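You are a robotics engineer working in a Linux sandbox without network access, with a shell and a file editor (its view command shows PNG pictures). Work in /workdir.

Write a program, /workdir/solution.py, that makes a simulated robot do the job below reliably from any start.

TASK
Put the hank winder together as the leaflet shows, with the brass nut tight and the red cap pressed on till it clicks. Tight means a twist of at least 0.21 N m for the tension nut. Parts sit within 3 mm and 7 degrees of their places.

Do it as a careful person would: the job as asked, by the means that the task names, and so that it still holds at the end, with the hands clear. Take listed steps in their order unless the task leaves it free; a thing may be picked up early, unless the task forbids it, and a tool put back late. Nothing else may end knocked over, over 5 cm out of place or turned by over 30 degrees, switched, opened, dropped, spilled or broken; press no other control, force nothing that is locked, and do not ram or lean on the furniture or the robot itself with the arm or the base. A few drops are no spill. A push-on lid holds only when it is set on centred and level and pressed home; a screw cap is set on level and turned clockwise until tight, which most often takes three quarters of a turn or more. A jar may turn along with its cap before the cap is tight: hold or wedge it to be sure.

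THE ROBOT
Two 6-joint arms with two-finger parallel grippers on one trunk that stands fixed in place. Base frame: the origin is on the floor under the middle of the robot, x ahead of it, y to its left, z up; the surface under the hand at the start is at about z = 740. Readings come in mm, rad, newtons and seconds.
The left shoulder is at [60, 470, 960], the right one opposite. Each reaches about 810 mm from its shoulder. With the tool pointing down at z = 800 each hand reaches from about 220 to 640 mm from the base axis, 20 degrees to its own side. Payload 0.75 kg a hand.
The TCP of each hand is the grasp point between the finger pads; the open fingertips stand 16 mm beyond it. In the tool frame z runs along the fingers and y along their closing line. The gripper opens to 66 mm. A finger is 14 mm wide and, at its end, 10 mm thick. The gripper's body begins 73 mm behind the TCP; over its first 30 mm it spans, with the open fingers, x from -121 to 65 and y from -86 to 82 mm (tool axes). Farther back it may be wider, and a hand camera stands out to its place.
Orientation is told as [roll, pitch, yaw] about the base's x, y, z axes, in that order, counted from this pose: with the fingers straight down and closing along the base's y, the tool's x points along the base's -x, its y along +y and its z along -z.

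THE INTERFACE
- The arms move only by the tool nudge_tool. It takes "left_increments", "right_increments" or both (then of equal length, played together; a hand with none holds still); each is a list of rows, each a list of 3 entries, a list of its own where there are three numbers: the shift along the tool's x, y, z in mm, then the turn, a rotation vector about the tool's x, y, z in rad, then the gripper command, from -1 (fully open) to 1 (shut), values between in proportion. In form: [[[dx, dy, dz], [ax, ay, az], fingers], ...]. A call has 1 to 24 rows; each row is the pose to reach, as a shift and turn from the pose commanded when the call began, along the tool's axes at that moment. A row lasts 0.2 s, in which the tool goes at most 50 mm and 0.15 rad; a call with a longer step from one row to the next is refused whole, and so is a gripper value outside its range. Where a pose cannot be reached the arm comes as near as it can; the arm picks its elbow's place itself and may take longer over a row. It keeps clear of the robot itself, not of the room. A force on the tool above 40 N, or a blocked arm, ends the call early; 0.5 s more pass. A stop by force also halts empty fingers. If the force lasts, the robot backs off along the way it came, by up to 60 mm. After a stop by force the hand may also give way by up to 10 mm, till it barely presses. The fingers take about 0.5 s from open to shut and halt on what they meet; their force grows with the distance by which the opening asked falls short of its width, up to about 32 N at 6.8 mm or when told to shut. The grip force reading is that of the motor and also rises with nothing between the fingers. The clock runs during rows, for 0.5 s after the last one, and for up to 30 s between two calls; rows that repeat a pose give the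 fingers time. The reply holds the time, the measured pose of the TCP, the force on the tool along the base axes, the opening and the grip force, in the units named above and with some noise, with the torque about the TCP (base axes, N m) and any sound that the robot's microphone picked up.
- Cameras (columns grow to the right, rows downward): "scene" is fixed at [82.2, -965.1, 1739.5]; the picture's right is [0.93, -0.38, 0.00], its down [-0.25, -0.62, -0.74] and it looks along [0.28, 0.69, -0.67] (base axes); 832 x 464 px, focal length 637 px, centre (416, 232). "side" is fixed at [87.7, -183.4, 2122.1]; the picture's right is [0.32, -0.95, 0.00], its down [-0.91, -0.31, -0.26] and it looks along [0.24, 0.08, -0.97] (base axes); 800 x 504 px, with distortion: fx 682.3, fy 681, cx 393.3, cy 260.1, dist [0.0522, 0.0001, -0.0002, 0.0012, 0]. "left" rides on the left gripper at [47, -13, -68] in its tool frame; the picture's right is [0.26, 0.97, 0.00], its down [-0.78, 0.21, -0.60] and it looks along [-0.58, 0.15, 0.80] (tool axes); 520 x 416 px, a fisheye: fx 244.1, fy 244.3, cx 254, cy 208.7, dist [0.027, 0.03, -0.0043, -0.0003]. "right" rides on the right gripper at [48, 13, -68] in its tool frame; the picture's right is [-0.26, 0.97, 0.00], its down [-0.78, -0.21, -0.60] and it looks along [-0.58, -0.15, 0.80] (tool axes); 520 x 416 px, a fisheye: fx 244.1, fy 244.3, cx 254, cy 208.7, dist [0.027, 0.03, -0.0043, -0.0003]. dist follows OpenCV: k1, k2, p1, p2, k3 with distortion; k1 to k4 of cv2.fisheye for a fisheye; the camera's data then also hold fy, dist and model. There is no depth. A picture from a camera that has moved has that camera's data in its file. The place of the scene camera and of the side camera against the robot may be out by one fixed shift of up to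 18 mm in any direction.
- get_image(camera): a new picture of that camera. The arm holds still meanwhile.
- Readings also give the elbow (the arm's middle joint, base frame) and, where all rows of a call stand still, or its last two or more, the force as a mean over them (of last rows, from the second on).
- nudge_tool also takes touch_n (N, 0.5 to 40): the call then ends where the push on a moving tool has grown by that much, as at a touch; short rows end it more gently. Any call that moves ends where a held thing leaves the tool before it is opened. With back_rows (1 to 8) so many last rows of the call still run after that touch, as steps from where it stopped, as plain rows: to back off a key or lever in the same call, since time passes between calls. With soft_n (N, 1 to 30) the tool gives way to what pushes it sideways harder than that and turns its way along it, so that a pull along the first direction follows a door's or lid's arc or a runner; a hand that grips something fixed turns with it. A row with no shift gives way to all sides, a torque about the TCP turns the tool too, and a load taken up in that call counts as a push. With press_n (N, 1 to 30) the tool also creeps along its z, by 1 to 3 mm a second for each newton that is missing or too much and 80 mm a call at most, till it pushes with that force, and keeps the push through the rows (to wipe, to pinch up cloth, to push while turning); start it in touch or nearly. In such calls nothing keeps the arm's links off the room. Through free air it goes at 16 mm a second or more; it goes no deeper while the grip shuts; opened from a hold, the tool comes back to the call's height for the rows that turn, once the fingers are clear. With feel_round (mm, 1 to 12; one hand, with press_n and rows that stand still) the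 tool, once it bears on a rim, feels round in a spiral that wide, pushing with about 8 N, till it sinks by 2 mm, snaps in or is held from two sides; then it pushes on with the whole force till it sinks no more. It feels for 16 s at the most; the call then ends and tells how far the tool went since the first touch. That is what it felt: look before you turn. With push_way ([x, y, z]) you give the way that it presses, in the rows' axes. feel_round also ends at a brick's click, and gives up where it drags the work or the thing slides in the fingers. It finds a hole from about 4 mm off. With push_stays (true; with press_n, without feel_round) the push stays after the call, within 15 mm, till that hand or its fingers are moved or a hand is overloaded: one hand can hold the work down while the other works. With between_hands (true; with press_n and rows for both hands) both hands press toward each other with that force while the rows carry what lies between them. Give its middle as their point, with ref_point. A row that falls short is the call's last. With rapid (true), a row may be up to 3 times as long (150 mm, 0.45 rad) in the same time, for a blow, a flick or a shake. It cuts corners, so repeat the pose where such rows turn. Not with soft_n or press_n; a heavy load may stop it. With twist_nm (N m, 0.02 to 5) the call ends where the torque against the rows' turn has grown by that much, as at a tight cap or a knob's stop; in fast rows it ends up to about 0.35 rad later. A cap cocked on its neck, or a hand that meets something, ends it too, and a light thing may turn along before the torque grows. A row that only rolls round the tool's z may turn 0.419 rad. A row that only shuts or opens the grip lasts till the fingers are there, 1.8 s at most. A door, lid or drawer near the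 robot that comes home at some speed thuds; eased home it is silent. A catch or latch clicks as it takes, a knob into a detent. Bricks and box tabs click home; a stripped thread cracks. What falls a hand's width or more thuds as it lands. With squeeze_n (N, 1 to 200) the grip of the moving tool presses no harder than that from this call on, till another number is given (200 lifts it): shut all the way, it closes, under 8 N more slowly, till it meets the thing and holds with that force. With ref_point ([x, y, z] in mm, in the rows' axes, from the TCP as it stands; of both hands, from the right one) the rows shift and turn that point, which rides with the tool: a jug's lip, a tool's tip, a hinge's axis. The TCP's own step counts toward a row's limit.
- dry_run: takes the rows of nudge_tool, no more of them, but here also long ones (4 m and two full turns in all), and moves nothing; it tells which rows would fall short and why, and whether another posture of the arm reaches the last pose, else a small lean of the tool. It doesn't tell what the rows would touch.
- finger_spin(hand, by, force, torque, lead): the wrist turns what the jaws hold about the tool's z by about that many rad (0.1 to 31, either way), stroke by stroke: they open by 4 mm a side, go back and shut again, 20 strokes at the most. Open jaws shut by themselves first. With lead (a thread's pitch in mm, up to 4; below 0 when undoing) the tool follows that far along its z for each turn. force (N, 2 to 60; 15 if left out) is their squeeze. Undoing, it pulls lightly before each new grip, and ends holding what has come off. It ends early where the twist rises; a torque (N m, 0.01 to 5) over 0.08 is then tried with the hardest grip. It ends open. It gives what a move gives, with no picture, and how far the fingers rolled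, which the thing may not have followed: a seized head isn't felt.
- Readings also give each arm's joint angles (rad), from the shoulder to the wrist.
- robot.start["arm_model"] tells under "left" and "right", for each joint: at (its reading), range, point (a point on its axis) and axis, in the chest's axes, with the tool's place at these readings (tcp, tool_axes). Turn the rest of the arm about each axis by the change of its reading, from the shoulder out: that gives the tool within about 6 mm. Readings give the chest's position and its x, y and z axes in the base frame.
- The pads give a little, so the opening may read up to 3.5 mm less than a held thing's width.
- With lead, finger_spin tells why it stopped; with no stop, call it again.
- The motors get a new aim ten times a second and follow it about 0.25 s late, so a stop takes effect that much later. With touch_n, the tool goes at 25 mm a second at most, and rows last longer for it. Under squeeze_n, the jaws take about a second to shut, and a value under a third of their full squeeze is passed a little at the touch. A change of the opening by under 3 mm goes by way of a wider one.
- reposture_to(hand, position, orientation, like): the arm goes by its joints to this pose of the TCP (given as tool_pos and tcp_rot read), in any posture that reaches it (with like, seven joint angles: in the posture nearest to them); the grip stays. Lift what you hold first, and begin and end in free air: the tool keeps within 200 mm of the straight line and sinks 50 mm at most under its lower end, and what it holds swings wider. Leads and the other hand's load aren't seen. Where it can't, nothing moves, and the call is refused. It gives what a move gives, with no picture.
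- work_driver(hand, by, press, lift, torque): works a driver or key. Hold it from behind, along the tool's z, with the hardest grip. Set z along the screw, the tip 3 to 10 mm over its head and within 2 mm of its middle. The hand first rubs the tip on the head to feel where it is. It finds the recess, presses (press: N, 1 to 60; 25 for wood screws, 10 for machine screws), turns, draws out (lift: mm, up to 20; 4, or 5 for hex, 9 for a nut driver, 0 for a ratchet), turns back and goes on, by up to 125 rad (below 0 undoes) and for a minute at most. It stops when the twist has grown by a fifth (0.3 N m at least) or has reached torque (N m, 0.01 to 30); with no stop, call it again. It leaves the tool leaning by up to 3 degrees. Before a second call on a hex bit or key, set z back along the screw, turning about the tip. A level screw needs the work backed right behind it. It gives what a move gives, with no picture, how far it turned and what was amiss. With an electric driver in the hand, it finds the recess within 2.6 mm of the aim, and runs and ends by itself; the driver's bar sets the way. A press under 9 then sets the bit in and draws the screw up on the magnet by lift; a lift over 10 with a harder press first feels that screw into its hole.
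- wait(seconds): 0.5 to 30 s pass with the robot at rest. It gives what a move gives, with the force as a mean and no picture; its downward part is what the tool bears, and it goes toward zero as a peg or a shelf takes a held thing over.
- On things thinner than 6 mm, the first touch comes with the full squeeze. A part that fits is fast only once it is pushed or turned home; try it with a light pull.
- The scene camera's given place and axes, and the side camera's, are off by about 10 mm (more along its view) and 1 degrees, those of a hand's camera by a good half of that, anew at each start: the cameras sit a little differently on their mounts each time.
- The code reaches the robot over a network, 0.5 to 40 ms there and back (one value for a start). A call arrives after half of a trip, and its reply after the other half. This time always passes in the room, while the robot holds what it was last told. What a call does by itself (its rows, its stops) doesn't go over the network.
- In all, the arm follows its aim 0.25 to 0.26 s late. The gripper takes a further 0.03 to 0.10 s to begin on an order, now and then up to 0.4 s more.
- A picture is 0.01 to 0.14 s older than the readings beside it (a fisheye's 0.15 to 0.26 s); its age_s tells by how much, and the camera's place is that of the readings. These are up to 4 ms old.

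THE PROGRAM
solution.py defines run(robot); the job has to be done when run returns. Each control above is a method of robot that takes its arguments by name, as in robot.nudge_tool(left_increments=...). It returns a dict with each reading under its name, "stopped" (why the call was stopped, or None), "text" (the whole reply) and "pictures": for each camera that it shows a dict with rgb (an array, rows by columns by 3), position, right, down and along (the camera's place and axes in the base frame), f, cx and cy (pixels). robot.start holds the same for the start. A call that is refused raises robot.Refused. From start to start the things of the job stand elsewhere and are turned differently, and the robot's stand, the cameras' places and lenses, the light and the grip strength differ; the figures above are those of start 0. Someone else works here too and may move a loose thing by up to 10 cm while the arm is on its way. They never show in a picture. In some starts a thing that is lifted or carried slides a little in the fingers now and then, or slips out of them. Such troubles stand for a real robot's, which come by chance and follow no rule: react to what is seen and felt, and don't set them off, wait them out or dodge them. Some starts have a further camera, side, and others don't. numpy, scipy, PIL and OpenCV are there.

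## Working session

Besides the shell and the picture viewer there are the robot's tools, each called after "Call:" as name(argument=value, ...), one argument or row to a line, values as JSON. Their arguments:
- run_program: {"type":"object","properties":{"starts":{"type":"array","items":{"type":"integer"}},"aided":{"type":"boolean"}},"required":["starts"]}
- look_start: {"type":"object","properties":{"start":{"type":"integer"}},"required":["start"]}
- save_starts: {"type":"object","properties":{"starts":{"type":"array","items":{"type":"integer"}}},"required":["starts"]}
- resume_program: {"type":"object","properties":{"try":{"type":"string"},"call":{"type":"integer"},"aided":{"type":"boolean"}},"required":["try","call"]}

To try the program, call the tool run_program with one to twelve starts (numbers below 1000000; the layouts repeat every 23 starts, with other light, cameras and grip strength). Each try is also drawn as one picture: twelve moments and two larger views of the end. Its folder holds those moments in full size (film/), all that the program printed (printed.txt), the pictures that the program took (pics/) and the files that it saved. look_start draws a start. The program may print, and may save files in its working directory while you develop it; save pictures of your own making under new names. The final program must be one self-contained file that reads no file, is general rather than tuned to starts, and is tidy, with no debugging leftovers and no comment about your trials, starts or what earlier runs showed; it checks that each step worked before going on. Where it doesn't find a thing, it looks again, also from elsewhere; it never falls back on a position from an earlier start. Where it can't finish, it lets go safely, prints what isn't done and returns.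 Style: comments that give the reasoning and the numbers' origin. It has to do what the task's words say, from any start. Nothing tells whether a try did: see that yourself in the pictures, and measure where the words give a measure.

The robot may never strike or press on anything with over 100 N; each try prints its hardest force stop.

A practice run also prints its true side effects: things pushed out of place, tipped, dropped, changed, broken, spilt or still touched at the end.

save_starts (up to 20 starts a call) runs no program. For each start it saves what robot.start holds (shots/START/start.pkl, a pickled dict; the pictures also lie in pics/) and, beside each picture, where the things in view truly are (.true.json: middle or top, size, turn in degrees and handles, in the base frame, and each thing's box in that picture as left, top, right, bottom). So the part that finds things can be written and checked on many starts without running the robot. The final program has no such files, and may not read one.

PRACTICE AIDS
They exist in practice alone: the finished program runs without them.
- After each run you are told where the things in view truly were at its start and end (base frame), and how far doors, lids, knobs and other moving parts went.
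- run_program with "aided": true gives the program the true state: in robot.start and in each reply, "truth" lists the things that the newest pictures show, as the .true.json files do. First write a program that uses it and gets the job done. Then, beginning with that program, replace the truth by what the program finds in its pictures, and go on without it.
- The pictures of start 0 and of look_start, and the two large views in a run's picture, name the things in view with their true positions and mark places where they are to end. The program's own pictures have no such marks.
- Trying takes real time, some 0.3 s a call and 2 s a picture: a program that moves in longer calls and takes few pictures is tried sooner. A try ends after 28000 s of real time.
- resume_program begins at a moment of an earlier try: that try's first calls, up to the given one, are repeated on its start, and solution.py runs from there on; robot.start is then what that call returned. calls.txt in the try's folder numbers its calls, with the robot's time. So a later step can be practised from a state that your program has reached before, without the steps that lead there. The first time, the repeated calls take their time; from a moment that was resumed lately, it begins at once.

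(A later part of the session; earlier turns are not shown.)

```bash
cd /workdir; cat src/a_geometry.py src/b_camera.py
```

```text
"""Assemble the hank winder.

The hand cameras first calibrate both arms on the edges of the parts board and of the winder's base. Then each
part is found, picked up, measured in the fingers, threaded on and checked, in the leaflet's order. A part that is
out of the right arm's reach, or lies on its side, is first set down upright on a free spot.

Lengths are in mm, angles in rad, poses are 4 x 4 matrices. Sizes of things and colours are measured in calibrated
hand camera pictures; the robot's figures are from its description.
"""
import re
from functools import lru_cache

import cv2
import numpy as np
from scipy.spatial.transform import Rotation

cv2.setNumThreads(1)

X, Y, Z = np.eye(3)
DEG = np.pi / 180
CROSS = np.array([np.pad(np.cross(np.eye(3), axis), (0, 1)).ravel() for axis in (X, Y, Z)])  # v @ CROSS: v x (.)
TABLE = 740.0


class Trouble(Exception):
    """A step did not work; the caller looks again and tries anew."""


# ------------------------------------------------------------------------------------------------ poses

def norm(v):
    return np.sqrt(dot(v, v))


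def unit(v):
    return v / (norm(v)[..., None] + 1e-12)


def dot(a, b):
    return np.einsum("...i,...i", a, b)


def angle(a, b):
    return np.arccos(np.clip(dot(unit(a), unit(b)), -1, 1))


def pose(turn=(0, 0, 0), shift=(0, 0, 0)):
    """Pose(s) from rotation vector(s) and position(s)."""
    turn = np.asarray(turn, float)
    K = (turn @ CROSS).reshape(turn.shape[:-1] + (4, 4))
    amount = np.sqrt(dot(turn, turn) + 1e-18)[..., None, None]
    return at(shift) @ (np.eye(4) + np.sin(amount) / amount * K + (1 - np.cos(amount)) / amount ** 2 * K @ K)


def about(axis, amount):
    return pose(np.multiply.outer(amount, axis))


def at(position):
    T = np.zeros(np.shape(position)[:-1] + (4, 4)) + np.eye(4)
    T[..., :3, 3] = position
    return T


def frame(x, z, origin):
    """Pose(s) with the given z axis and the x axis as near to x as that allows."""
    z = unit(np.asarray(z, float))
    x = unit(x - z * dot(x, z)[..., None])
    x, z, origin = np.broadcast_arrays(x, z, origin)
    T = at(origin)
    T[..., :3, :3] = np.stack([x, np.cross(z, x), z], -1)
    return T


def inv(T):
    return np.linalg.inv(T)


def turn_of(T):
    return Rotation.from_matrix(T[..., :3, :3].reshape(-1, 3, 3)).as_rotvec().reshape(T.shape[:-2] + (3,))


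def place_of(T):
    return T[..., :3, 3]


def axis_of(T):
    return T[..., :3, 2]


def rotate(T, vectors):
    return vectors @ np.swapaxes(T[..., :3, :3], -1, -2)


def apply(T, points):
    """Points (n, 3) carried by one pose or by many; one point (3,) by one pose."""
    return rotate(T, points) + (place_of(T) if T.ndim == 2 else place_of(T)[..., None, :])


def grid(*ranges):
    """All combinations of the given values, one to a row."""
    return np.stack(np.meshgrid(*ranges, indexing="ij"), -1).reshape(-1, len(ranges)).astype(float)


def block(low, high, gap):
    """Points all over a box."""
    points = grid(*(np.linspace(a, b, int(np.ceil((b - a) / gap)) + 1) for a, b in zip(low, high)))
    return points[((points == low) | (points == high)).any(1)]


# ------------------------------------------------------------------------------------------------ kinematics
# Link lengths and ranges as robot.start["arm_model"] lists them: waist, shoulder, elbow and a spherical wrist.

SHOULDER = {"left": np.array([60.0, 470.0, 960.0]), "right": np.array([60.0, -470.0, 960.0])}
JOINT_AXES = (Z, Y, Y, Z, Y, Z)
UPPER_ARM, FOREARM, WRIST_TO_TCP = np.array([59.55, 0, 300.0]), 300.0, 199.8
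LINKS = (0 * Z, UPPER_ARM, FOREARM * Z, 0 * Z, 0 * Z, WRIST_TO_TCP * Z)
# The ranges less a margin; the elbow and the wrist's pitch also keep away from their stretched (singular) poses.
JOINT_MIN = np.array([-2.9, -1.7, 0.60, -2.9, 0.20, -2.9])
JOINT_MAX = np.array([2.9, 1.19, 2.90, 2.9, 2.10, 2.9])
STRETCHED = 0.82  # below this elbow angle the joints' friction alone reads as up to 40 N along the arm
STRAIGHTEST = 0.54  # the elbow is never told to go beyond this, whatever pose is asked for
POINTING_DOWN = about(Y, np.pi)


def chain(side, q):
    """The frames of the six joints and, last, of the tool."""
    frames = [at(SHOULDER[side])]
    for j, (axis, link) in enumerate(zip(JOINT_AXES, LINKS)):
        frames.append(frames[-1] @ about(axis, q[..., j]) @ at(link))
    return frames


def forward(side, q):
    return chain(side, q)[-1]


def inverse(side, T, least_elbow=0.0):
    """Joint angles for tool pose(s), elbow up. The tool falls short of a pose that takes a straighter elbow."""
    wrist = place_of(T) - WRIST_TO_TCP * axis_of(T) - SHOULDER[side]
    upper, lean = norm(UPPER_ARM), np.arctan2(UPPER_ARM[0], UPPER_ARM[2])
    bend = np.arccos(np.clip((dot(wrist, wrist) - upper ** 2 - FOREARM ** 2) / (2 * upper * FOREARM), -1, 1))
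    bend = np.maximum(bend, least_elbow - lean)
    waist = np.arctan2(wrist[..., 1], wrist[..., 0])
    shoulder = (np.arctan2(norm(wrist[..., :2]), wrist[..., 2]) - lean
                - np.arctan2(FOREARM * np.sin(bend), upper + FOREARM * np.cos(bend)))
    M = about(Y, -shoulder - bend - lean) @ about(Z, -waist) @ T
    return np.stack([waist, shoulder, bend + lean, np.arctan2(M[..., 1, 2], M[..., 0, 2]),
                     np.arccos(np.clip(M[..., 2, 2], -1, 1)), np.arctan2(M[..., 2, 1], -M[..., 2, 0])], -1)


def room_to_limits(q):
    """How far the joint nearest to its limit is from it; below 0 the pose is not to be used."""
    return np.minimum(q - JOINT_MIN, JOINT_MAX - q).min(-1)


def read_pose(reading, side):
    turn = Rotation.from_euler("xyz", reading[side + "_tcp_rot"]).as_rotvec()
    return pose(turn, reading[side + "_tool_pos"]) @ POINTING_DOWN


# ------------------------------------------------------------------------------------------------ the gripper
# In tool axes. In the other hand's pictures a finger is a thin wedge that widens toward the rail, but its end takes up
# the 14 x 10 mm of the robot's description.

OPEN = 66.0
TIPS = 16 * Z
BITE = 11.5 * Z  # on the pads, just behind their tips; this point is put on a part's axis
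#                        z, x from, x to, y from, y to (y counts outward from half the opening)
FINGER_LOOK = np.array([[-73, -24, 24, 8, 30], [-55, -29, 29, 6.5, 27], [-45, -26, 28, 6, 26], [-25, -17, 21, 4, 20],
                        [15.5, -1.5, 9, 0, 2]])
FINGER_BULK = np.vstack([FINGER_LOOK[:-1], [-2, -8, 14, 0, 10], [16, -7, 7, 0, 10]])


def finger(sections, side, width, step):
    """Rings of eight points round one finger, step apart from the rail to the tip."""
    z = np.linspace(sections[0, 0], sections[-1, 0], int(np.ptp(sections[:, 0]) / step) + 1)
    x0, x1, y0, y1 = (np.interp(z, sections[:, 0], column)[:, None] for column in sections[:, 1:].T)
    u, v = np.array([[0, 0.5, 1, 1, 1, 0.5, 0, 0], [0, 0, 0, 0.5, 1, 1, 1, 0.5]])
    return np.stack([x0 + u * (x1 - x0), side * (width / 2 + y0 + v * (y1 - y0)), z[:, None] + 0 * u], -1)
# ------------------------------------------------------------------------------------------------ pictures
# A colour is (ln R/G, ln G/B, ln brightness), all against the table's, so neither the light nor a camera's cast
# or exposure changes it.

TABLE_COLOUR, WOOD, GREEN = np.array([[0, 0, 0], [0.22, 0.30, 0.0], [-0.20, 0.13, -0.42]])


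def colour_of(rgb):
    logs = np.log(np.maximum(rgb, 0.02))
    return np.stack([logs[..., 0] - logs[..., 1], logs[..., 1] - logs[..., 2],
                     np.log(np.maximum(rgb.mean(-1), 0.02))], -1)


def rgb_of(colour):
    rgb = np.exp([colour[0], 0, -colour[1]])
    return rgb / rgb.mean()


def sample(image, uv):
    """The image at pixel positions of any shape, interpolated."""
    count = uv.size // 2
    rows = np.resize(uv.astype(np.float32), (count // 1024 + 1, 1024, 2))  # cv2.remap takes no very long rows
    values = cv2.remap(image, rows, None, cv2.INTER_LINEAR, borderMode=cv2.BORDER_REPLICATE)
    return values.reshape((-1,) + image.shape[2:])[:count].reshape(uv.shape[:-1] + image.shape[2:])


class View:
    """One hand camera picture, with the joint angles and the opening it was taken at."""

    LENS_RIM = 268  # px from the centre; the fisheye's picture is black beyond

    def __init__(self, hand, picture):
        self.hand, self.q, self.width, self.raw = hand, hand.q, hand.width, picture["rgb"]
        self.focal = np.array([picture["f"], picture["fy"]])
        self.centre = np.array([picture["cx"], picture["cy"]])
        self.dist = np.r_[picture["dist"][::-1], 1]
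        camera = frame(np.asarray(picture["right"]), picture["along"], picture["position"])
        self.read_mount = inv(forward(hand.side, self.q)) @ camera
        self.white = np.full(3, 110.0)
        self.shaded = hand.load is not None  # between the fingers a part gets little light
        self.edges = {}
        self.locate()

    def locate(self, state=None):
        """Set the camera's pose on the tool and in the room from the calibration."""
        error = (self.hand.calibration.state if state is None else state)[self.hand.slots]
        self.mount = pose(error[12:], place_of(self.read_mount) + error[9:12]) @ at(-place_of(self.read_mount))
        self.mount = self.mount @ self.read_mount
        self.links = at(error[6:9]) @ np.array(np.broadcast_arrays(*chain(self.hand.side, self.q + error[:6])))
        self.tool = self.links[-1]
        self.camera = self.tool @ self.mount
        self.eye = place_of(self.camera)
        self.mask = None

    def project(self, points):
        local = (points - self.eye) @ self.camera[:3, :3]
        radius = np.hypot(local[..., 0], local[..., 1]) + 1e-9
        theta = np.arctan2(radius, local[..., 2])
        return local[..., :2] * (theta * np.polyval(self.dist, theta ** 2) / radius)[..., None] * self.focal + self.centre

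    def rays(self, uv):
        xy = (uv - self.centre) / self.focal
        radius = theta = norm(xy) + 1e-9
        for _ in range(5):
            theta = radius / np.polyval(self.dist, theta ** 2)
        local = np.concatenate([xy * (np.sin(theta) / radius)[..., None], np.cos(theta)[..., None]], -1)
        return rotate(self.camera, local)

    def inside(self, uv):
        size = np.array(self.raw.shape[1::-1])
        return np.all((uv > 3) & (uv < size - 4), -1) & (norm(uv - self.centre) < self.LENS_RIM)

    def clear(self, uv, fingers=True):
        """Which pixels are in the picture and not on the gripper. fingers: for each pixel, which of the two count."""
        if self.mask is None:
            masks = np.zeros((2, *self.raw.shape[:2]), np.uint8)
            for side, mask in zip((1, -1), masks):
                rings = self.project(apply(self.tool, finger(FINGER_LOOK, side, self.width, 8)))
                for pair in zip(rings, rings[1:]):
                    cv2.fillConvexPoly(mask, cv2.convexHull(np.vstack(pair).round().astype(np.int32)), 255)
            self.mask = cv2.dilate(np.dstack(masks), np.ones((7, 7), np.uint8))
        above_rail = uv[..., 1] < len(self.raw) - 44
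        return self.inside(uv) & above_rail & ~((sample(self.mask, uv) > 0) & fingers).any(-1)

    def shows(self, points):
        """Which points are in the picture, not behind the fingers and not down in a cup or a socket."""
        # A line of sight that stays between the jaws passes in front of the fingers.
        outward = np.maximum(dot(points - place_of(self.tool), self.tool[:3, 1])[..., None] * (1, -1),
                             self.mount[1, 3] * np.array([1, -1]))
        shown = self.clear(self.project(points), outward > self.width / 2 + 2)
        for plate in (BOARD, BASE):
            hollows = apply(plate.pose(self.hand.calibration.state), plate.hollows[:, :3])
            for (x, y, top), radius in zip(hollows, plate.hollows[:, 3]):
                shown &= (points[..., 2] > top) | (np.hypot(points[..., 0] - x, points[..., 1] - y) > radius)
        return shown

    def fixes(self, plate):
        """Whether it has locked on a side and on an end of the plate; the sides alone leave its place along them open."""
        ends = abs(self.edges[plate][0][:, 1]) > plate.half[1] - 1 if plate in self.edges else np.zeros(0, bool)
        return min(ends.sum(), (~ends).sum()) >= 4

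    def rgb(self, uv):
        return (sample(self.raw, uv) + np.float32(1)) / self.white.astype(np.float32)

    def colour(self, uv):
        return colour_of(self.rgb(uv))

    def normals(self, points, tangents):
        """Pixel positions of edge points and the edges' normals there, to the right of the tangents."""
        uv = self.project(points)
        along = unit(self.project(points + 0.5 * tangents) - uv)
        return uv, np.stack([-along[..., 1], along[..., 0]], -1)

    def gradients(self, points, uv, normals):
        """Pixels that each point moves along its normal for each mm that it moves along x, y and z."""
        return np.stack([dot(self.project(points + 0.1 * axis) - uv, normals) / 0.1 for axis in (X, Y, Z)], -1)

    def profiles(self, uv, normals, offsets, breadth=1):
        """RGB across edges, averaged over a few pixels along them against the grain."""
        across = uv[..., None, :] + normals[..., None, :] * offsets[:, None]
        along = np.stack([-normals[..., 1], normals[..., 0]], -1)[..., None, :]
        return sum(self.rgb(across + k * along) for k in range(-breadth, breadth + 1)) / (2 * breadth + 1)

    def balance(self):
        """Take the table as white. A camera's cast is constant, its exposure is not."""
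        uv = grid(np.arange(4, self.raw.shape[1], 4), np.arange(4, self.raw.shape[0], 4))
        rays = self.rays(uv)
        spot = self.eye + rays * ((TABLE - self.eye[2]) / np.minimum(rays[:, 2:], -1e-3))
        # Only the middle of the table, in front of both arms, is sure to be neither floor nor wall.
        uv = uv[self.clear(uv) & (abs(spot[:, 0] - 465) < 175) & (abs(spot[:, 1] + 130) < 350)]
        rgb = sum(sample(self.raw, uv + step) + 1.0 for step in grid((-1, 1), (-1, 1))) / 4
        rgb = rgb[rgb.mean(-1) > 30]
        casts = self.hand.casts
        guess = np.median(casts, 0) if casts else rgb_of((-0.08, 0))  # the table is a slightly cold grey
        grey = (abs(colour_of(rgb / guess)[:, :2]).max(-1) < (0.1 if casts else 0.17)) & (rgb.mean(-1) < 190)
        if grey.sum() > 500:
            casts.append(np.median(rgb[grey] / rgb[grey].mean(-1, keepdims=True), 0))
        cast = np.median(casts, 0) if casts else guess
        colours = colour_of(rgb / cast)
        levels = np.concatenate([colours[norm(colours[:, :2] - c[:2]) < 0.09, 2] - c[2]
                                 for c in (TABLE_COLOUR, WOOD, GREEN)])
        self.white = cast * (np.exp(np.median(levels)) if len(levels) > 50 else 110)


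# ------------------------------------------------------------------------------------------------ calibration
# The readings are a few mm and degrees off. Per arm, 15 numbers explain that to about 0.2 mm: six joint offsets,
# a shift of the arm's foot and the camera's pose on its mount. They are fitted together with the places (x, y, yaw)
# of the board and the base to the outlines of these two plates in all pictures.

class Plate:
    """A flat box whose outline is its bottom edge on the side near the camera and its top edge on the far side."""

    def __init__(self, slot, size, bottom, top, colour, hollows):
        """hollows: x, y, height of the rim and radius of whatever a part's foot may be hidden in."""
        self.slots, self.half, self.hollows = slice(slot, slot + 3), np.array(size) / 2, np.array(hollows, float)
        self.bottom, self.top, self.colour = bottom, top, colour

    def pose(self, state):
        x, y, yaw = state[self.slots]
        return pose(yaw * Z, (x, y, 0))

    def outline(self, eye):
        """Points and tangents in the plate's frame, and which of them are bottom edges."""
        rows = []
        for axis, sign in ((0, 1), (0, -1), (1, 1), (1, -1)):
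            out = sign * (X, Y)[axis]
            tangent, near = np.cross(Z, out), dot(eye, out) > self.half[axis]
            middle = out * self.half[axis] + Z * (self.bottom if near else self.top)
            reach = self.half[1 - axis] - 5
            rows += [np.r_[middle + s * tangent, tangent, near] for s in np.arange(-reach, reach + 1, 6)]
        rows = np.array(rows)
        return rows[:, :3], rows[:, 3:6], rows[:, 6] > 0

    def find_edges(self, view, state, reach):
        """Where this plate's colour gives way to the table's, within reach (px) of where it is expected."""
        T = self.pose(state)
        points, tangents, near = self.outline(apply(inv(T), view.eye))
        uv, normals = view.normals(apply(T, points), rotate(T, tangents))
        seen = view.clear(uv)
        if seen.sum() < 5:
            return None
        points, near, uv, normals = points[seen], near[seen], uv[seen], normals[seen]
        offsets = np.arange(-reach - 5, reach + 5.1, 0.5)
        rgb = view.profiles(uv, normals, offsets, 2).astype(np.float32)
        colours, level = colour_of(rgb), rgb.mean(-1)
        spread = 0.3 * np.sum(self.colour[:2] ** 2)
        plate = cv2.blur(np.exp(-norm(colours[..., :2] - self.colour[:2]) ** 2 / spread) * (level > 0.25), (5, 1))
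        table = cv2.blur(np.exp(-norm(colours[..., :2]) ** 2 / spread) * (level > 0.45) * (level < 1.5), (5, 1))
        match, offsets = plate[:, :-14] * table[:, 14:], offsets[7:-7]
        # The share of the plate's colour in each pixel; the contact shadow along a bottom edge is divided out.
        weights = rgb_of(self.colour) - 1
        share = rgb @ weights / (weights @ weights) / np.where(near[:, None], level, level[:, [level.shape[1] // 2]])
        slope = -cv2.GaussianBlur(np.gradient(share, 0.5, axis=1), (0, 0), 1.5, sigmaY=1e-3)[:, 7:-7]
        best = (match * np.clip(slope, 0, 0.3) * np.exp(-0.5 * (offsets / reach) ** 2)).argmax(1)
        best, fraction = peak(slope, best)
        rows = np.arange(len(uv))
        good = (match[rows, best] > 0.3) & (slope[rows, best] > 0.08)
        found = uv + normals * (offsets[best] + 0.5 * fraction)[:, None]
        return (points[good], found[good], normals[good]) if good.sum() >= 5 else None


def peak(values, index):
    """Climb each row of values from index to the next maximum; give its index and the sub-sample fraction."""
    def value(k):
        return np.take_along_axis(values, (index + k)[..., None], -1)[..., 0]

    for _ in range(2):
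        index = np.clip(index, 2, values.shape[-1] - 3)
        index = index + (value(1) > value(0)) - (value(-1) > value(0))
    curvature = np.minimum(value(-1) - 2 * value(0) + value(1), -1e-6)
    return index, np.clip(0.5 * (value(-1) - value(1)) / curvature, -1, 1)


# The board has the line guide's holder and two cups for pegs; the base has a socket, and later the arm's two holes.
BOARD = Plate(30, (280, 340), 743.0, 749.0, WOOD, [(90, -125, 766, 16), (90, -50, 763, 9), (90, 20, 763, 9)])
BASE = Plate(33, (99.3, 309.3), 745.0, 753.3, GREEN, [(0, 52, 775, 16), (0, 0, 797, 11), (0, -130, 797, 11)])


class Calibration:
    ARM_SPREAD = np.r_[np.array([0.6, 0.6, 0.6, 2.5, 1.5, 2.5]) * DEG, 4, 4, 2, [6] * 3, [0.5 * DEG] * 3]
    PLATE_SPREAD = np.array([60, 60, 0.15])
    # What the model leaves unexplained in any one picture; it caps the weight of that picture.
    VIEW_NOISE = np.diag(np.r_[[0.25] * 3, [0.05 * DEG] * 3] ** 2)

    def __init__(self):
        self.state = np.zeros(36)
        self.prior = self.state.copy(), np.diag(np.r_[self.ARM_SPREAD, self.ARM_SPREAD, self.PLATE_SPREAD,
                                                      self.PLATE_SPREAD] ** -2.0)
        self.information = self.prior[1]
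        self.views = []

    def find_plates(self, view):
        """First guess at both plates: the best fitting green and wooden rectangles in a top view of the table."""
        step, best = 4, {}
        xs, ys = np.arange(150, 850, step), np.arange(-800, 700, step)
        for plate in (BASE, BOARD):
            best[plate] = (0.45, None)
            for yaw in np.arange(-15, 16, 5) * DEG:
                spots = apply(about(Z, yaw), grid(xs, ys, [plate.top])).reshape(len(xs), len(ys), 3)
                uv = view.project(spots)
                colours = view.colour(uv)
                match = (norm(colours[..., :2] - plate.colour[:2]) < 0.13) & (colours[..., 2] > -0.9)
                match = (match & view.inside(uv)).astype(np.float32)
                inner, outer = (tuple(int(n) for n in (2 * plate.half[::-1] + rim) / step) for rim in (0, 40))
                within, around = (cv2.boxFilter(match, -1, size, normalize=False) for size in (inner, outer))
                score = (2 * within - around) / np.prod(inner)
                if plate is BOARD:  # this kit's board lies beside the base, to its left; another kit lies to its right
                    score[abs(spots[..., 1] - best[BASE][1][1] - 360) > 150] = 0
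                if score.max() > best[plate][0]:
                    best[plate] = (score.max(), np.r_[spots.reshape(-1, 3)[score.argmax(), :2], yaw])
            if best[plate][1] is None:
                return
        for plate, (_, place) in best.items():
            self.state[plate.slots] = self.prior[0][plate.slots] = place
            self.loosen(plate, 15)

    def terms(self, view, plate, state):
        """A picture's edge residuals, their slopes by the camera's pose, and that pose's slopes by the state."""
        points, found, normals = view.edges[plate]
        T = plate.pose(state)
        points = apply(T, points)
        uv = view.project(points)
        slopes = view.gradients(points, uv, normals)
        units = np.hypot(1, norm(slopes))  # px when far, mm when near: there the plates' rounded edges limit it
        by_camera = -np.hstack([slopes, np.cross(points - view.eye, slopes)]) / units[:, None]
        axes = np.array([link[:3, :3] @ axis for link, axis in zip(view.links, JOINT_AXES)])
        by_arm = np.zeros((6, 15))
        by_arm[:, :6] = np.hstack([np.cross(axes, view.eye - place_of(view.links[:6])), axes]).T
        by_arm[:3, 6:9] = np.eye(3)
        by_arm[:3, 9:12] = by_arm[3:, 12:] = view.tool[:3, :3]
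        by_state = np.zeros((6, len(state)))
        by_state[:, view.hand.slots] = by_arm
        by_state[:, plate.slots] = -np.array([[*X, 0, 0, 0], [*Y, 0, 0, 0], [*np.cross(Z, view.eye - place_of(T)), *Z]]).T
        return dot(uv - found, normals) / units, by_camera, by_state

    def adjust(self, views, state, prior, scale, rounds):
        """Gauss-Newton steps; residuals beyond scale count less and less."""
        for _ in range(rounds):
            information, slope = prior[1].copy(), prior[1] @ (state - prior[0])
            for view in views:
                view.locate(state)
                for plate in view.edges:
                    residuals, by_camera, by_state = self.terms(view, plate, state)
                    weighted = by_camera.T * 0.3 / (scale ** 2 * (1 + (residuals / scale) ** 2) ** (1 if scale > 4 else 2))
                    cap = by_state.T @ inv(np.eye(6) + weighted @ by_camera @ self.VIEW_NOISE)
                    information += cap @ weighted @ by_camera @ by_state
                    slope += cap @ weighted @ residuals
            state = state - np.linalg.solve(information, slope)
        for view in views:
            view.locate(state)
        return state, information

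    def add(self, view, reach, plates=(BOARD, BASE)):
        """Lock a picture onto the plates, searching ever more narrowly from reach (px), and refit.

        view.edges is left with the plates that it has locked on.
        """
        state = self.state
        for width, scale in ((45, 12), (30, 6), (16, 3), (8, 1.5), (4, 0.7), (3, 0.6)):
            if width <= reach:
                found = {plate: plate.find_edges(view, state, width) for plate in plates}
                view.edges = {plate: edges for plate, edges in found.items() if edges}
                state, information = self.adjust([view], state, (self.state, self.information), scale, 3)
        locked = [plate for plate in view.edges if np.sum(abs(self.terms(view, plate, state)[0]) < 0.6)
                  > max(12, 0.5 * len(view.edges[plate][0]))]
        if len(locked) == len(view.edges):
            self.state, self.information = state, information
        else:
            view.locate()
            self.add(view, reach, locked)

    def refine(self, view):
        """Fit anew to all pictures so far, which undoes early guesses. Only while the plates are still untouched."""
        if view.edges:
            self.views.append(view)
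            self.state, self.information = self.adjust(self.views, self.state, self.prior, 0.7, 2)

    def loosen(self, plate, shift):
        """The plates lie loose on the table: allow that one has slid by about shift since it was last seen."""
        spread = np.zeros(len(self.state))
        spread[plate.slots] = shift, shift, shift / 200
        self.information = inv(inv(self.information) + np.diag(spread ** 2))
```

```bash
cd /workdir; cat src/c_parts.py
```

```text
# ------------------------------------------------------------------------------------------------ the parts
# A part's own frame has its origin under its middle and z upward, as it stands in the finished winder.

SMOOTH, CREASE, HOLE, SEAM = range(4)
BORE = 4.3  # radius of the holes
SHADE = np.float32(0.85)  # how much a colour counts that has the right hue but is too dark, between the fingers


class Paint:
    """Ranges of ln R/G, ln G/B and ln brightness, as measured on the parts."""

    def __init__(self, *ranges):
        self.low, self.high = np.array(ranges, np.float32).T
        self.vivid = np.any(self.low[:2] * self.high[:2] > 0)  # not a grey, as most of the background is

    def __call__(self, colours, shaded=False):
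        """1 within the ranges, fading to 0 outside them. In the shade, the right hue alone counts for most of that."""
        beyond = (colours - np.clip(colours, self.low, self.high)) / np.float32([0.05, 0.07, 0.15])
        hue, brightness = np.exp(-0.5 * dot(beyond[..., :2], beyond[..., :2])), np.exp(-0.5 * beyond[..., 2] ** 2)
        return hue * np.maximum(brightness, SHADE * (shaded & (beyond[..., 2] < 0)))


CORK = Paint((0.31, 0.55), (0.30, 0.60), (-0.9, 0.3))
YARN = Paint((-1.6, -0.45), (-0.05, 0.35), (-1.8, 0.3))
BLACK = Paint((-0.1, 0.2), (-0.2, 0.1), (-2.0, -0.5))
PALE = Paint((0.0, 0.14), (-0.07, 0.08), (-0.15, 1.2))
BRASS = Paint((0.12, 0.55), (0.65, 2.0), (-1.2, 0.7))
BLUE = Paint((-1.4, -0.06), (-1.5, -0.22), (-1.2, 0.8))
BROWN = Paint((0.36, 0.75), (0.12, 0.50), (-1.3, 0.1))
RED = Paint((0.7, 2.0), (-0.15, 0.3), (-1.3, 0.4))


def paleness(colours):
    """Steel and white plastic are brighter than the table, or at least a little warmer."""
    return PALE(colours) * np.clip(2 * colours[..., 2] + 9 * colours[..., 0] - 0.25, 0, 1)


class Shape:
    """What a part looks like: points along its edges, points on its faces, and its paint."""

    def __init__(self, name, height, paints, reversible, mirror=False):
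        self.name, self.height, self.paints, self.reversible, self.mirror = name, height, paints, reversible, mirror
        self.middle = Z * height / 2
        self.edges = np.zeros((0, 17))  # point, tangent, the normals of the two faces that meet, way out, kind, paint
        self.faces = np.zeros((0, 7))  # point, normal, paint
        self.solid = None  # points all over it, closely set
        self.discs = []  # (z, radius) of cross sections that can hide the part's own edges
        self.ring = np.zeros((0, 3))  # the line guide's white ring; it tells which end is up
        self.round = False

    def add_edge(self, points, tangents, first, second, kind, out=None, paint=0):
        columns = np.broadcast_arrays(points, tangents, first, second, first + second if out is None else out)
        self.edges = np.vstack([self.edges, np.hstack([*columns, np.tile((kind, paint), (len(points), 1))])])

    def add_face(self, points, normals, paint=0):
        self.faces = np.vstack([self.faces, np.c_[np.hstack(np.broadcast_arrays(points, normals)), [paint] * len(points)]])

    def add_hole(self, centre, normal):
        radial = spokes(14)
        self.add_edge(centre + BORE * radial, np.cross(Z, radial), normal, normal, HOLE, -radial, len(self.paints) - 1)
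        return self

    def turned(self, *profile, band=None):
        """A solid of revolution, from (radius, z) corners that run from the bottom's middle to the top's.

        band: the one stretch of the profile that has the first paint, if the rest has the second.
        """
        self.round, self.profile = True, np.array(profile, float)
        self.radius = self.profile[:, 0].max()
        steps = np.diff(self.profile, axis=0)
        normals = unit(steps[:, ::-1] * (1, -1))
        for i, (start, step, (outward, upward)) in enumerate(zip(self.profile, steps, normals)):
            paint, radial = int(band not in (None, i)), spokes(int(1.6 * start[0]) + 10)
            circle, tangents = start[0] * radial + start[1] * Z, np.cross(Z, radial)
            if i and np.linalg.det(steps[i - 1:i + 1]) > 0:
                self.add_edge(circle, tangents, normals[i - 1, 0] * radial + normals[i - 1, 1] * Z,
                              outward * radial + upward * Z, CREASE, paint=paint)
                self.discs.append(start[::-1])
            if i == band:
                self.add_edge(circle, tangents, radial, radial, SEAM, -Z)
                self.add_edge(circle + step[1] * Z, tangents, radial, radial, SEAM, Z)
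            if step[1] > 5:
                self.discs += [(z, r - 0.3) for r, z in start + np.outer((0.2, 0.5, 0.8), step)]
            for r, z in start + np.outer(spaced(norm(step)), step):
                radial = spokes(int(r) + 3)
                self.add_face(r * radial + z * Z, outward * radial + upward * Z, paint)
                if abs(step[1]) > 3:  # as on a prism of 32 faces, whose edges show only in its outline
                    radial, before, after = (spokes(32, phase) for phase in (0, -0.5, 0.5))
                    self.add_edge(r * radial + z * Z, unit(step[0] * radial + step[1] * Z),
                                  outward * before + upward * Z, outward * after + upward * Z, SMOOTH, paint=paint)
        self.solid = np.vstack([r * spokes(int(4 * r) + 4) + z * Z for start, step in zip(self.profile, steps)
                                for r, z in start + np.outer(np.linspace(0, 1, int(norm(step) / 1.5) + 2), step)])
        for (r, z), normal in ((profile[0], -Z), (profile[-1], Z)):
            if r > 0:
                self.add_hole(z * Z, normal)
        return self

    def boxed(self, *size):
        self.half = np.array(size) / 2
        self.radius = norm(self.half[:2])
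        centre, axes = Z * self.half[2], np.eye(3)
        self.solid = block(-self.half, self.half, 1.5) + centre
        for k in range(3):
            along, u, v = np.roll(axes, -k, 0)
            spread = [(2 * spaced(2 * dot(self.half, axis), gap) - 1) for axis, gap in ((along, 4.5), (u, 5), (v, 5))]
            for a, b in grid((1, -1), (1, -1)):
                self.add_edge(centre + self.half * (np.outer(spread[0], along) + a * u + b * v), along, a * u, b * v, CREASE)
            for a in (1, -1):
                self.add_face(centre + self.half * (grid(*spread[1:]) @ [u, v] + a * along), a * along)
        return self

    def ringed(self, z, radius):
        self.ring = spokes(12)[:, (0, 2, 1)] * radius + z * Z
        self.solid = np.vstack([self.solid, spokes(32)[:, (0, 2, 1)] * (radius + 1) + z * Z])
        return self

    def likeness(self, colours, which, shaded):
        """How well each colour matches the paint that is given for it."""
        return np.choose(which.astype(int), [paint(colours, shaded) for paint in self.paints])

    def shows_paint(self, sight, normals):
        """Seen at a flat angle, any face mirrors the room. Polished steel is pale only where it mirrors the ceiling."""
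        facing = dot(sight, normals)
        return 2 * facing * normals[..., 2] - sight[..., 2] > 0.2 if self.mirror else facing > 0.3

    def unhidden(self, points, eyes):
        """Which of the part's points no cross section of its own hides from the eyes; all in its frame."""
        shown = np.ones(points.shape[:-1], bool)
        sight = eyes - points
        for z, radius in self.discs:
            share = (z - points[..., 2]) / (sight[..., 2] + 1e-9)
            shown &= (share < 1e-3) | (norm((points + share[..., None] * sight)[..., :2]) > radius)
        return shown


def spokes(count, phase=0.0):
    return about(Z, (np.arange(count) + phase) * 2 * np.pi / count)[:, :3, 0]


def spaced(length, gap=4.0):
    count = max(1, round(length / gap))
    return (np.arange(count) + 0.5) / count


WASHER = Shape("cork washer", 12, [CORK], True).turned((BORE, 0), (21, 0), (21, 12), (BORE, 12))
SPOOL = Shape("spool", 40, [YARN, BLACK], True).turned((BORE, 0), (27.8, 0), (27.8, 3), (27.2, 3), (27.2, 37), (27.8, 37),
                                                       (27.8, 40), (BORE, 40), band=3)
CONE = Shape("cone", 16, [PALE], False).turned((BORE, 0), (18, 0), (18, 9), (10, 16), (BORE, 16))
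NUT = Shape("nut", 19, [BRASS], False).turned((BORE, 0), (7.6, 0), (7.6, 6), (15.8, 6), (15.8, 18.7), (BORE, 18.7))
GUIDE = Shape("line guide", 52, [BRASS], False).boxed(18, 12, 52).ringed(59, 6)
BUSH = Shape("bush", 28, [PALE], True, mirror=True).turned((BORE, 0), (13, 0), (13, 28), (BORE, 28))
# The winding arm shows its three holes only until the cap and the pegs are on; then it is a plain bar.
ARM, BAR = (Shape("winding arm", 16, [BLUE], True).boxed(160, 28, 16) for _ in range(2))
CAP = Shape("red cap", 19, [RED], False).turned((BORE, 0), (10.8, 0), (10.8, 15.3), (7.7, 18.8), (0, 18.8))
PEG = Shape("peg", 67, [BROWN], False).turned((0, 0), (4.6, 0), (4.6, 14.3), (7.8, 14.3), (7.8, 55), (10.3, 57.6),
                                              (10.3, 63.5), (6, 67), (0, 67))
PIN_LENGTH = 14.0
PEG_HOLE = 65.0  # from the arm's middle hole
for hole_x in (-PEG_HOLE, 0, PEG_HOLE):
    ARM.add_hole(hole_x * X, -Z).add_hole(hole_x * X + ARM.height * Z, Z)


def spins(shape):
    """The turns about its axis that leave a part as it was."""
    return about(Z, np.arange(0, 360, 10 if shape.round else 180) * DEG)


def slid(shape, T):
    """The pose T and, for the winding arm, others along its length: with its three holes, a stretch of it fits anywhere."""
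    return T @ at(np.outer(np.arange(-6, 7) * PEG_HOLE / 5 if shape is ARM else [0], X))


def flipped(shape, T):
    return T @ at(shape.height * Z) @ about(Y, np.pi)


def aligned(shape, T, like):
    """The pose T, turned as the part's symmetry allows to be nearest to another."""
    if shape.reversible and dot(axis_of(T), axis_of(like)) < 0:
        T = flipped(shape, T)
    if shape.round:
        return frame(like[:3, 0], axis_of(T), place_of(T))
    return T if dot(T[:3, 0], like[:3, 0]) > 0 else T @ about(Z, np.pi)


# ------------------------------------------------------------------------------------------------ fitting a part

class Trace:
    """The edges that a shape would show in one picture, for each of many poses, and what the picture has there."""

    STEP = 0.75  # px between the samples across an edge

    def __init__(self, shape, poses, view, reach):
        """reach: how far to search to either side of an edge, in mm."""
        edges = shape.edges
        eyes = apply(inv(poses), view.eye[None])[:, 0]
        # A face seen within 3 degrees of edge-on is one line, not two.
        least = 0.05 * norm(eyes - shape.middle)[:, None] * (edges[:, 15] != SMOOTH)
        first, second = (eyes @ edges[:, k:k + 3].T - dot(edges[:, :3], edges[:, k:k + 3]) > least for k in (6, 9))
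        outline = (first != second) | first & (edges[:, 15] == SEAM)
        owner, index = np.nonzero(outline | first & (edges[:, 15] != SMOOTH))
        shown = shape.unhidden(edges[index, :3], eyes[owner])
        owner, index = owner[shown], index[shown]
        point, tangent, face_a, face_b, out = np.moveaxis(rotate(poses[owner], edges[index, :15].reshape(-1, 5, 3)), 1, 0)
        point = point + place_of(poses)[owner]
        sight = unit(view.eye - point)
        normal = np.cross(sight, tangent)
        length = norm(normal)  # an edge seen end-on counts for little
        normal = unit(normal) * np.sign(dot(normal, out))[:, None]
        uv = view.project(point)
        across = view.project(point + normal) - uv
        scale = norm(across) + 1e-6
        count = int(np.clip(reach * np.median(scale) / self.STEP, 1, 16)) + 4 if len(uv) else 5
        step = self.STEP * max(1.0, reach * np.median(scale) / self.STEP / 16) if len(uv) else 1
        across *= (step / scale)[:, None]
        rgb = view.rgb(uv[:, None] + across[:, None] * np.arange(-count, count + 1)[:, None])
        colours = colour_of(rgb)

        # An edge is a step in colour with the part's paint behind it; a hole's rim is a step into the dark.
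        change = (colours[:, 2:] - colours[:, :-2])[:, 2:-2] * np.float32([1.5, 1.2, 1])
        strength = norm(change)
        hole, outline = (edges[index, 15] == HOLE)[:, None], outline[owner, index][:, None]
        strength = np.where(hole, strength * (change[..., 2] < 0), strength)
        which = edges[index, 16:].astype(int)
        paint = shape.likeness(colours, which, view.shaded)
        painted = (first[owner, index] & shape.shows_paint(sight, face_a) | second[owner, index] & shape.shows_paint(sight, face_b)
                   | (edges[index, 15] == SMOOTH) & (not shape.mirror))[:, None]
        behind = np.where(outline | hole, paint[:, :-6], np.maximum(paint[:, :-6], paint[:, 6:]))
        support = strength / (strength + 0.08) * np.where(painted, behind, 0.7)
        # Where the paint goes on outside, it is no outline; but a grey may well lie in front of another grey.
        vivid = np.array([paint.vivid for paint in shape.paints])[which]
        spill = paint * np.where(vivid, 0.8, 0.4 * (paint > SHADE))
        support *= np.where(outline & (painted | vivid), 1 - spill[:, 6:], 1)
        offsets = np.arange(3 - count, count - 2)
        best = (support * np.exp(-0.5 * (offsets / (count - 3.0)) ** 2)).argmax(1)
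        rows = np.arange(len(uv))
        self.support = support[rows, best]
        # Its place is taken from the plain values: in logarithms a blurred edge seems to lie toward its dark side.
        best, fraction = peak(norm(rgb[:, 2:] - rgb[:, :-2]), best + 2)
        self.miss = (best - 2 + fraction + offsets[0]) * step / scale  # mm along the normal
        self.owner, self.scale, self.weight = owner, scale, length * view.shows(point)
        self.firm = (outline | hole)[:, 0] & (painted[:, 0] | view.shaded)  # edges that are sure to show; a crease may not
        middles = apply(poses, shape.middle[None])[:, 0]
        self.slopes = np.hstack([normal, np.cross(point - middles[owner], normal)])


def paint_score(shape, poses, view):
    """For each pose, how many of the visible face points have the part's colour, less those that do not."""
    faces = shape.faces[::max(1, len(shape.faces) // 150)]
    points, normals = apply(poses, faces[:, :3]), rotate(poses, faces[:, 3:6])
    sight = unit(view.eye - points)
    weight = np.maximum(dot(sight, normals), 0) * view.shows(points) * shape.shows_paint(sight, normals)
    weight *= shape.unhidden(np.broadcast_to(faces[:, :3], points.shape), apply(inv(poses), view.eye[None]))
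    paint = shape.likeness(view.colour(view.project(points)), faces[:, 6], view.shaded)
    score = (weight * (paint - 0.7)).sum(1) * len(shape.faces) / len(faces)
    if len(shape.ring):
        uv = view.project(apply(poses, shape.ring))
        score += 2 * (view.clear(uv) * paleness(view.colour(uv))).sum(1)
    return score


class Fit:
    """The best of many guessed poses, each moved until the shape's edges lie on those in the pictures.

    give: how far the guesses may be off, as (shift along x, y, z, turn about x, y, z) in the given axes.
    """

    def __init__(self, shape, views, guesses, reaches=(7, 5, 3, 2, 1.2), give=(20, 20, 20, 0.6, 0.6, 0.6), axes=np.eye(4)):
        axes = np.kron(np.eye(2), axes[:3, :3])
        stiffness = axes @ np.diag(np.array(give) ** -2.0) @ axes.T
        poses, moved = guesses, np.zeros((len(guesses), 6))
        for reach in (*reaches, None):
            traces = [Trace(shape, poses, view, reach or 1.0) for view in views]
            owner, miss, support, weight, firm, slopes, scale = (
                np.concatenate([getattr(trace, name) for trace in traces])
                for name in ("owner", "miss", "support", "weight", "firm", "slopes", "scale"))
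            belongs = (owner == np.arange(len(poses))[:, None]).astype(np.float32)
            tolerance = np.hypot(0.3 * (reach or 1.0), 0.6 / scale)
            step, left = np.zeros((len(poses), 6)), miss
            for _ in range(3 if reach else 0):
                weighted = slopes * (weight * support ** 2 * np.where(firm, 1, 0.4) / (tolerance ** 2 + left ** 2))[:, None]
                normal = (belongs @ (weighted[:, :, None] * slopes[:, None]).reshape(-1, 36)).reshape(-1, 6, 6)
                pull = belongs @ (weighted * miss[:, None]) - moved @ stiffness
                step = np.linalg.solve(normal + stiffness + np.diag([0.01] * 3 + [10] * 3), pull[..., None])[..., 0]
                left = miss - dot(slopes, step[owner])
            middles = apply(poses, shape.middle[None])[:, 0]
            poses, moved = at(middles + step[:, :3]) @ pose(step[:, 3:]) @ at(-middles) @ poses, moved + step
            hit = support * np.exp(-0.25 * (left / tolerance) ** 2)
            scores = belongs @ (weight * np.where(firm, hit - 0.25, 0.6 * (hit - 0.15)))
            scores += 0.4 * sum(paint_score(shape, poses, view) for view in views)
            if reach:
                keep = np.argsort(-scores)[:max(3, len(poses) // 2)]
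                poses, moved = poses[keep], moved[keep]
        best = scores.argmax()
        self.pose, self.score = poses[best], scores[best]
        mine = weight * firm * (owner == best)
        self.edges = mine.sum()  # how much of it was in view
        self.quality = (mine * hit).sum() / (self.edges + 1)  # about 0.6 for a true fit, under 0.25 for a false one
        self.good = self.quality > 0.28 and self.score > 0


def directions(count):
    """Unit vectors spread evenly over the sphere, from straight up to straight down."""
    z = np.linspace(1, -1, count)
    return about(Z, 2.4 * np.arange(count))[:, :3, 0] * np.sqrt(1 - z ** 2)[:, None] + np.outer(z, Z)


def resting_poses(shape, spot):
    """Guesses at how a part may lie with its middle over spot, which is on the surface under it."""
    if shape.round:
        axes = directions(70)[:40 if shape.reversible else None]
        poses = frame(np.array([0.6, 0.8, 0.01]), axes, 0 * Z)
    else:
        sides = [about(X, 0), about(X, 90 * DEG)]
        sides += [about(Y, 15 * DEG), about(Y, -15 * DEG)] if shape is ARM else [about(Y, 90 * DEG)]
        poses = np.concatenate([about(Z, np.arange(0, 180 if shape is ARM else 360, 12) * DEG) @ side for side in sides])
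    poses = poses @ at(-shape.middle)
    return at(spot - np.outer(apply(poses, shape.edges[:, :3])[..., 2].min(1), Z)) @ poses
```

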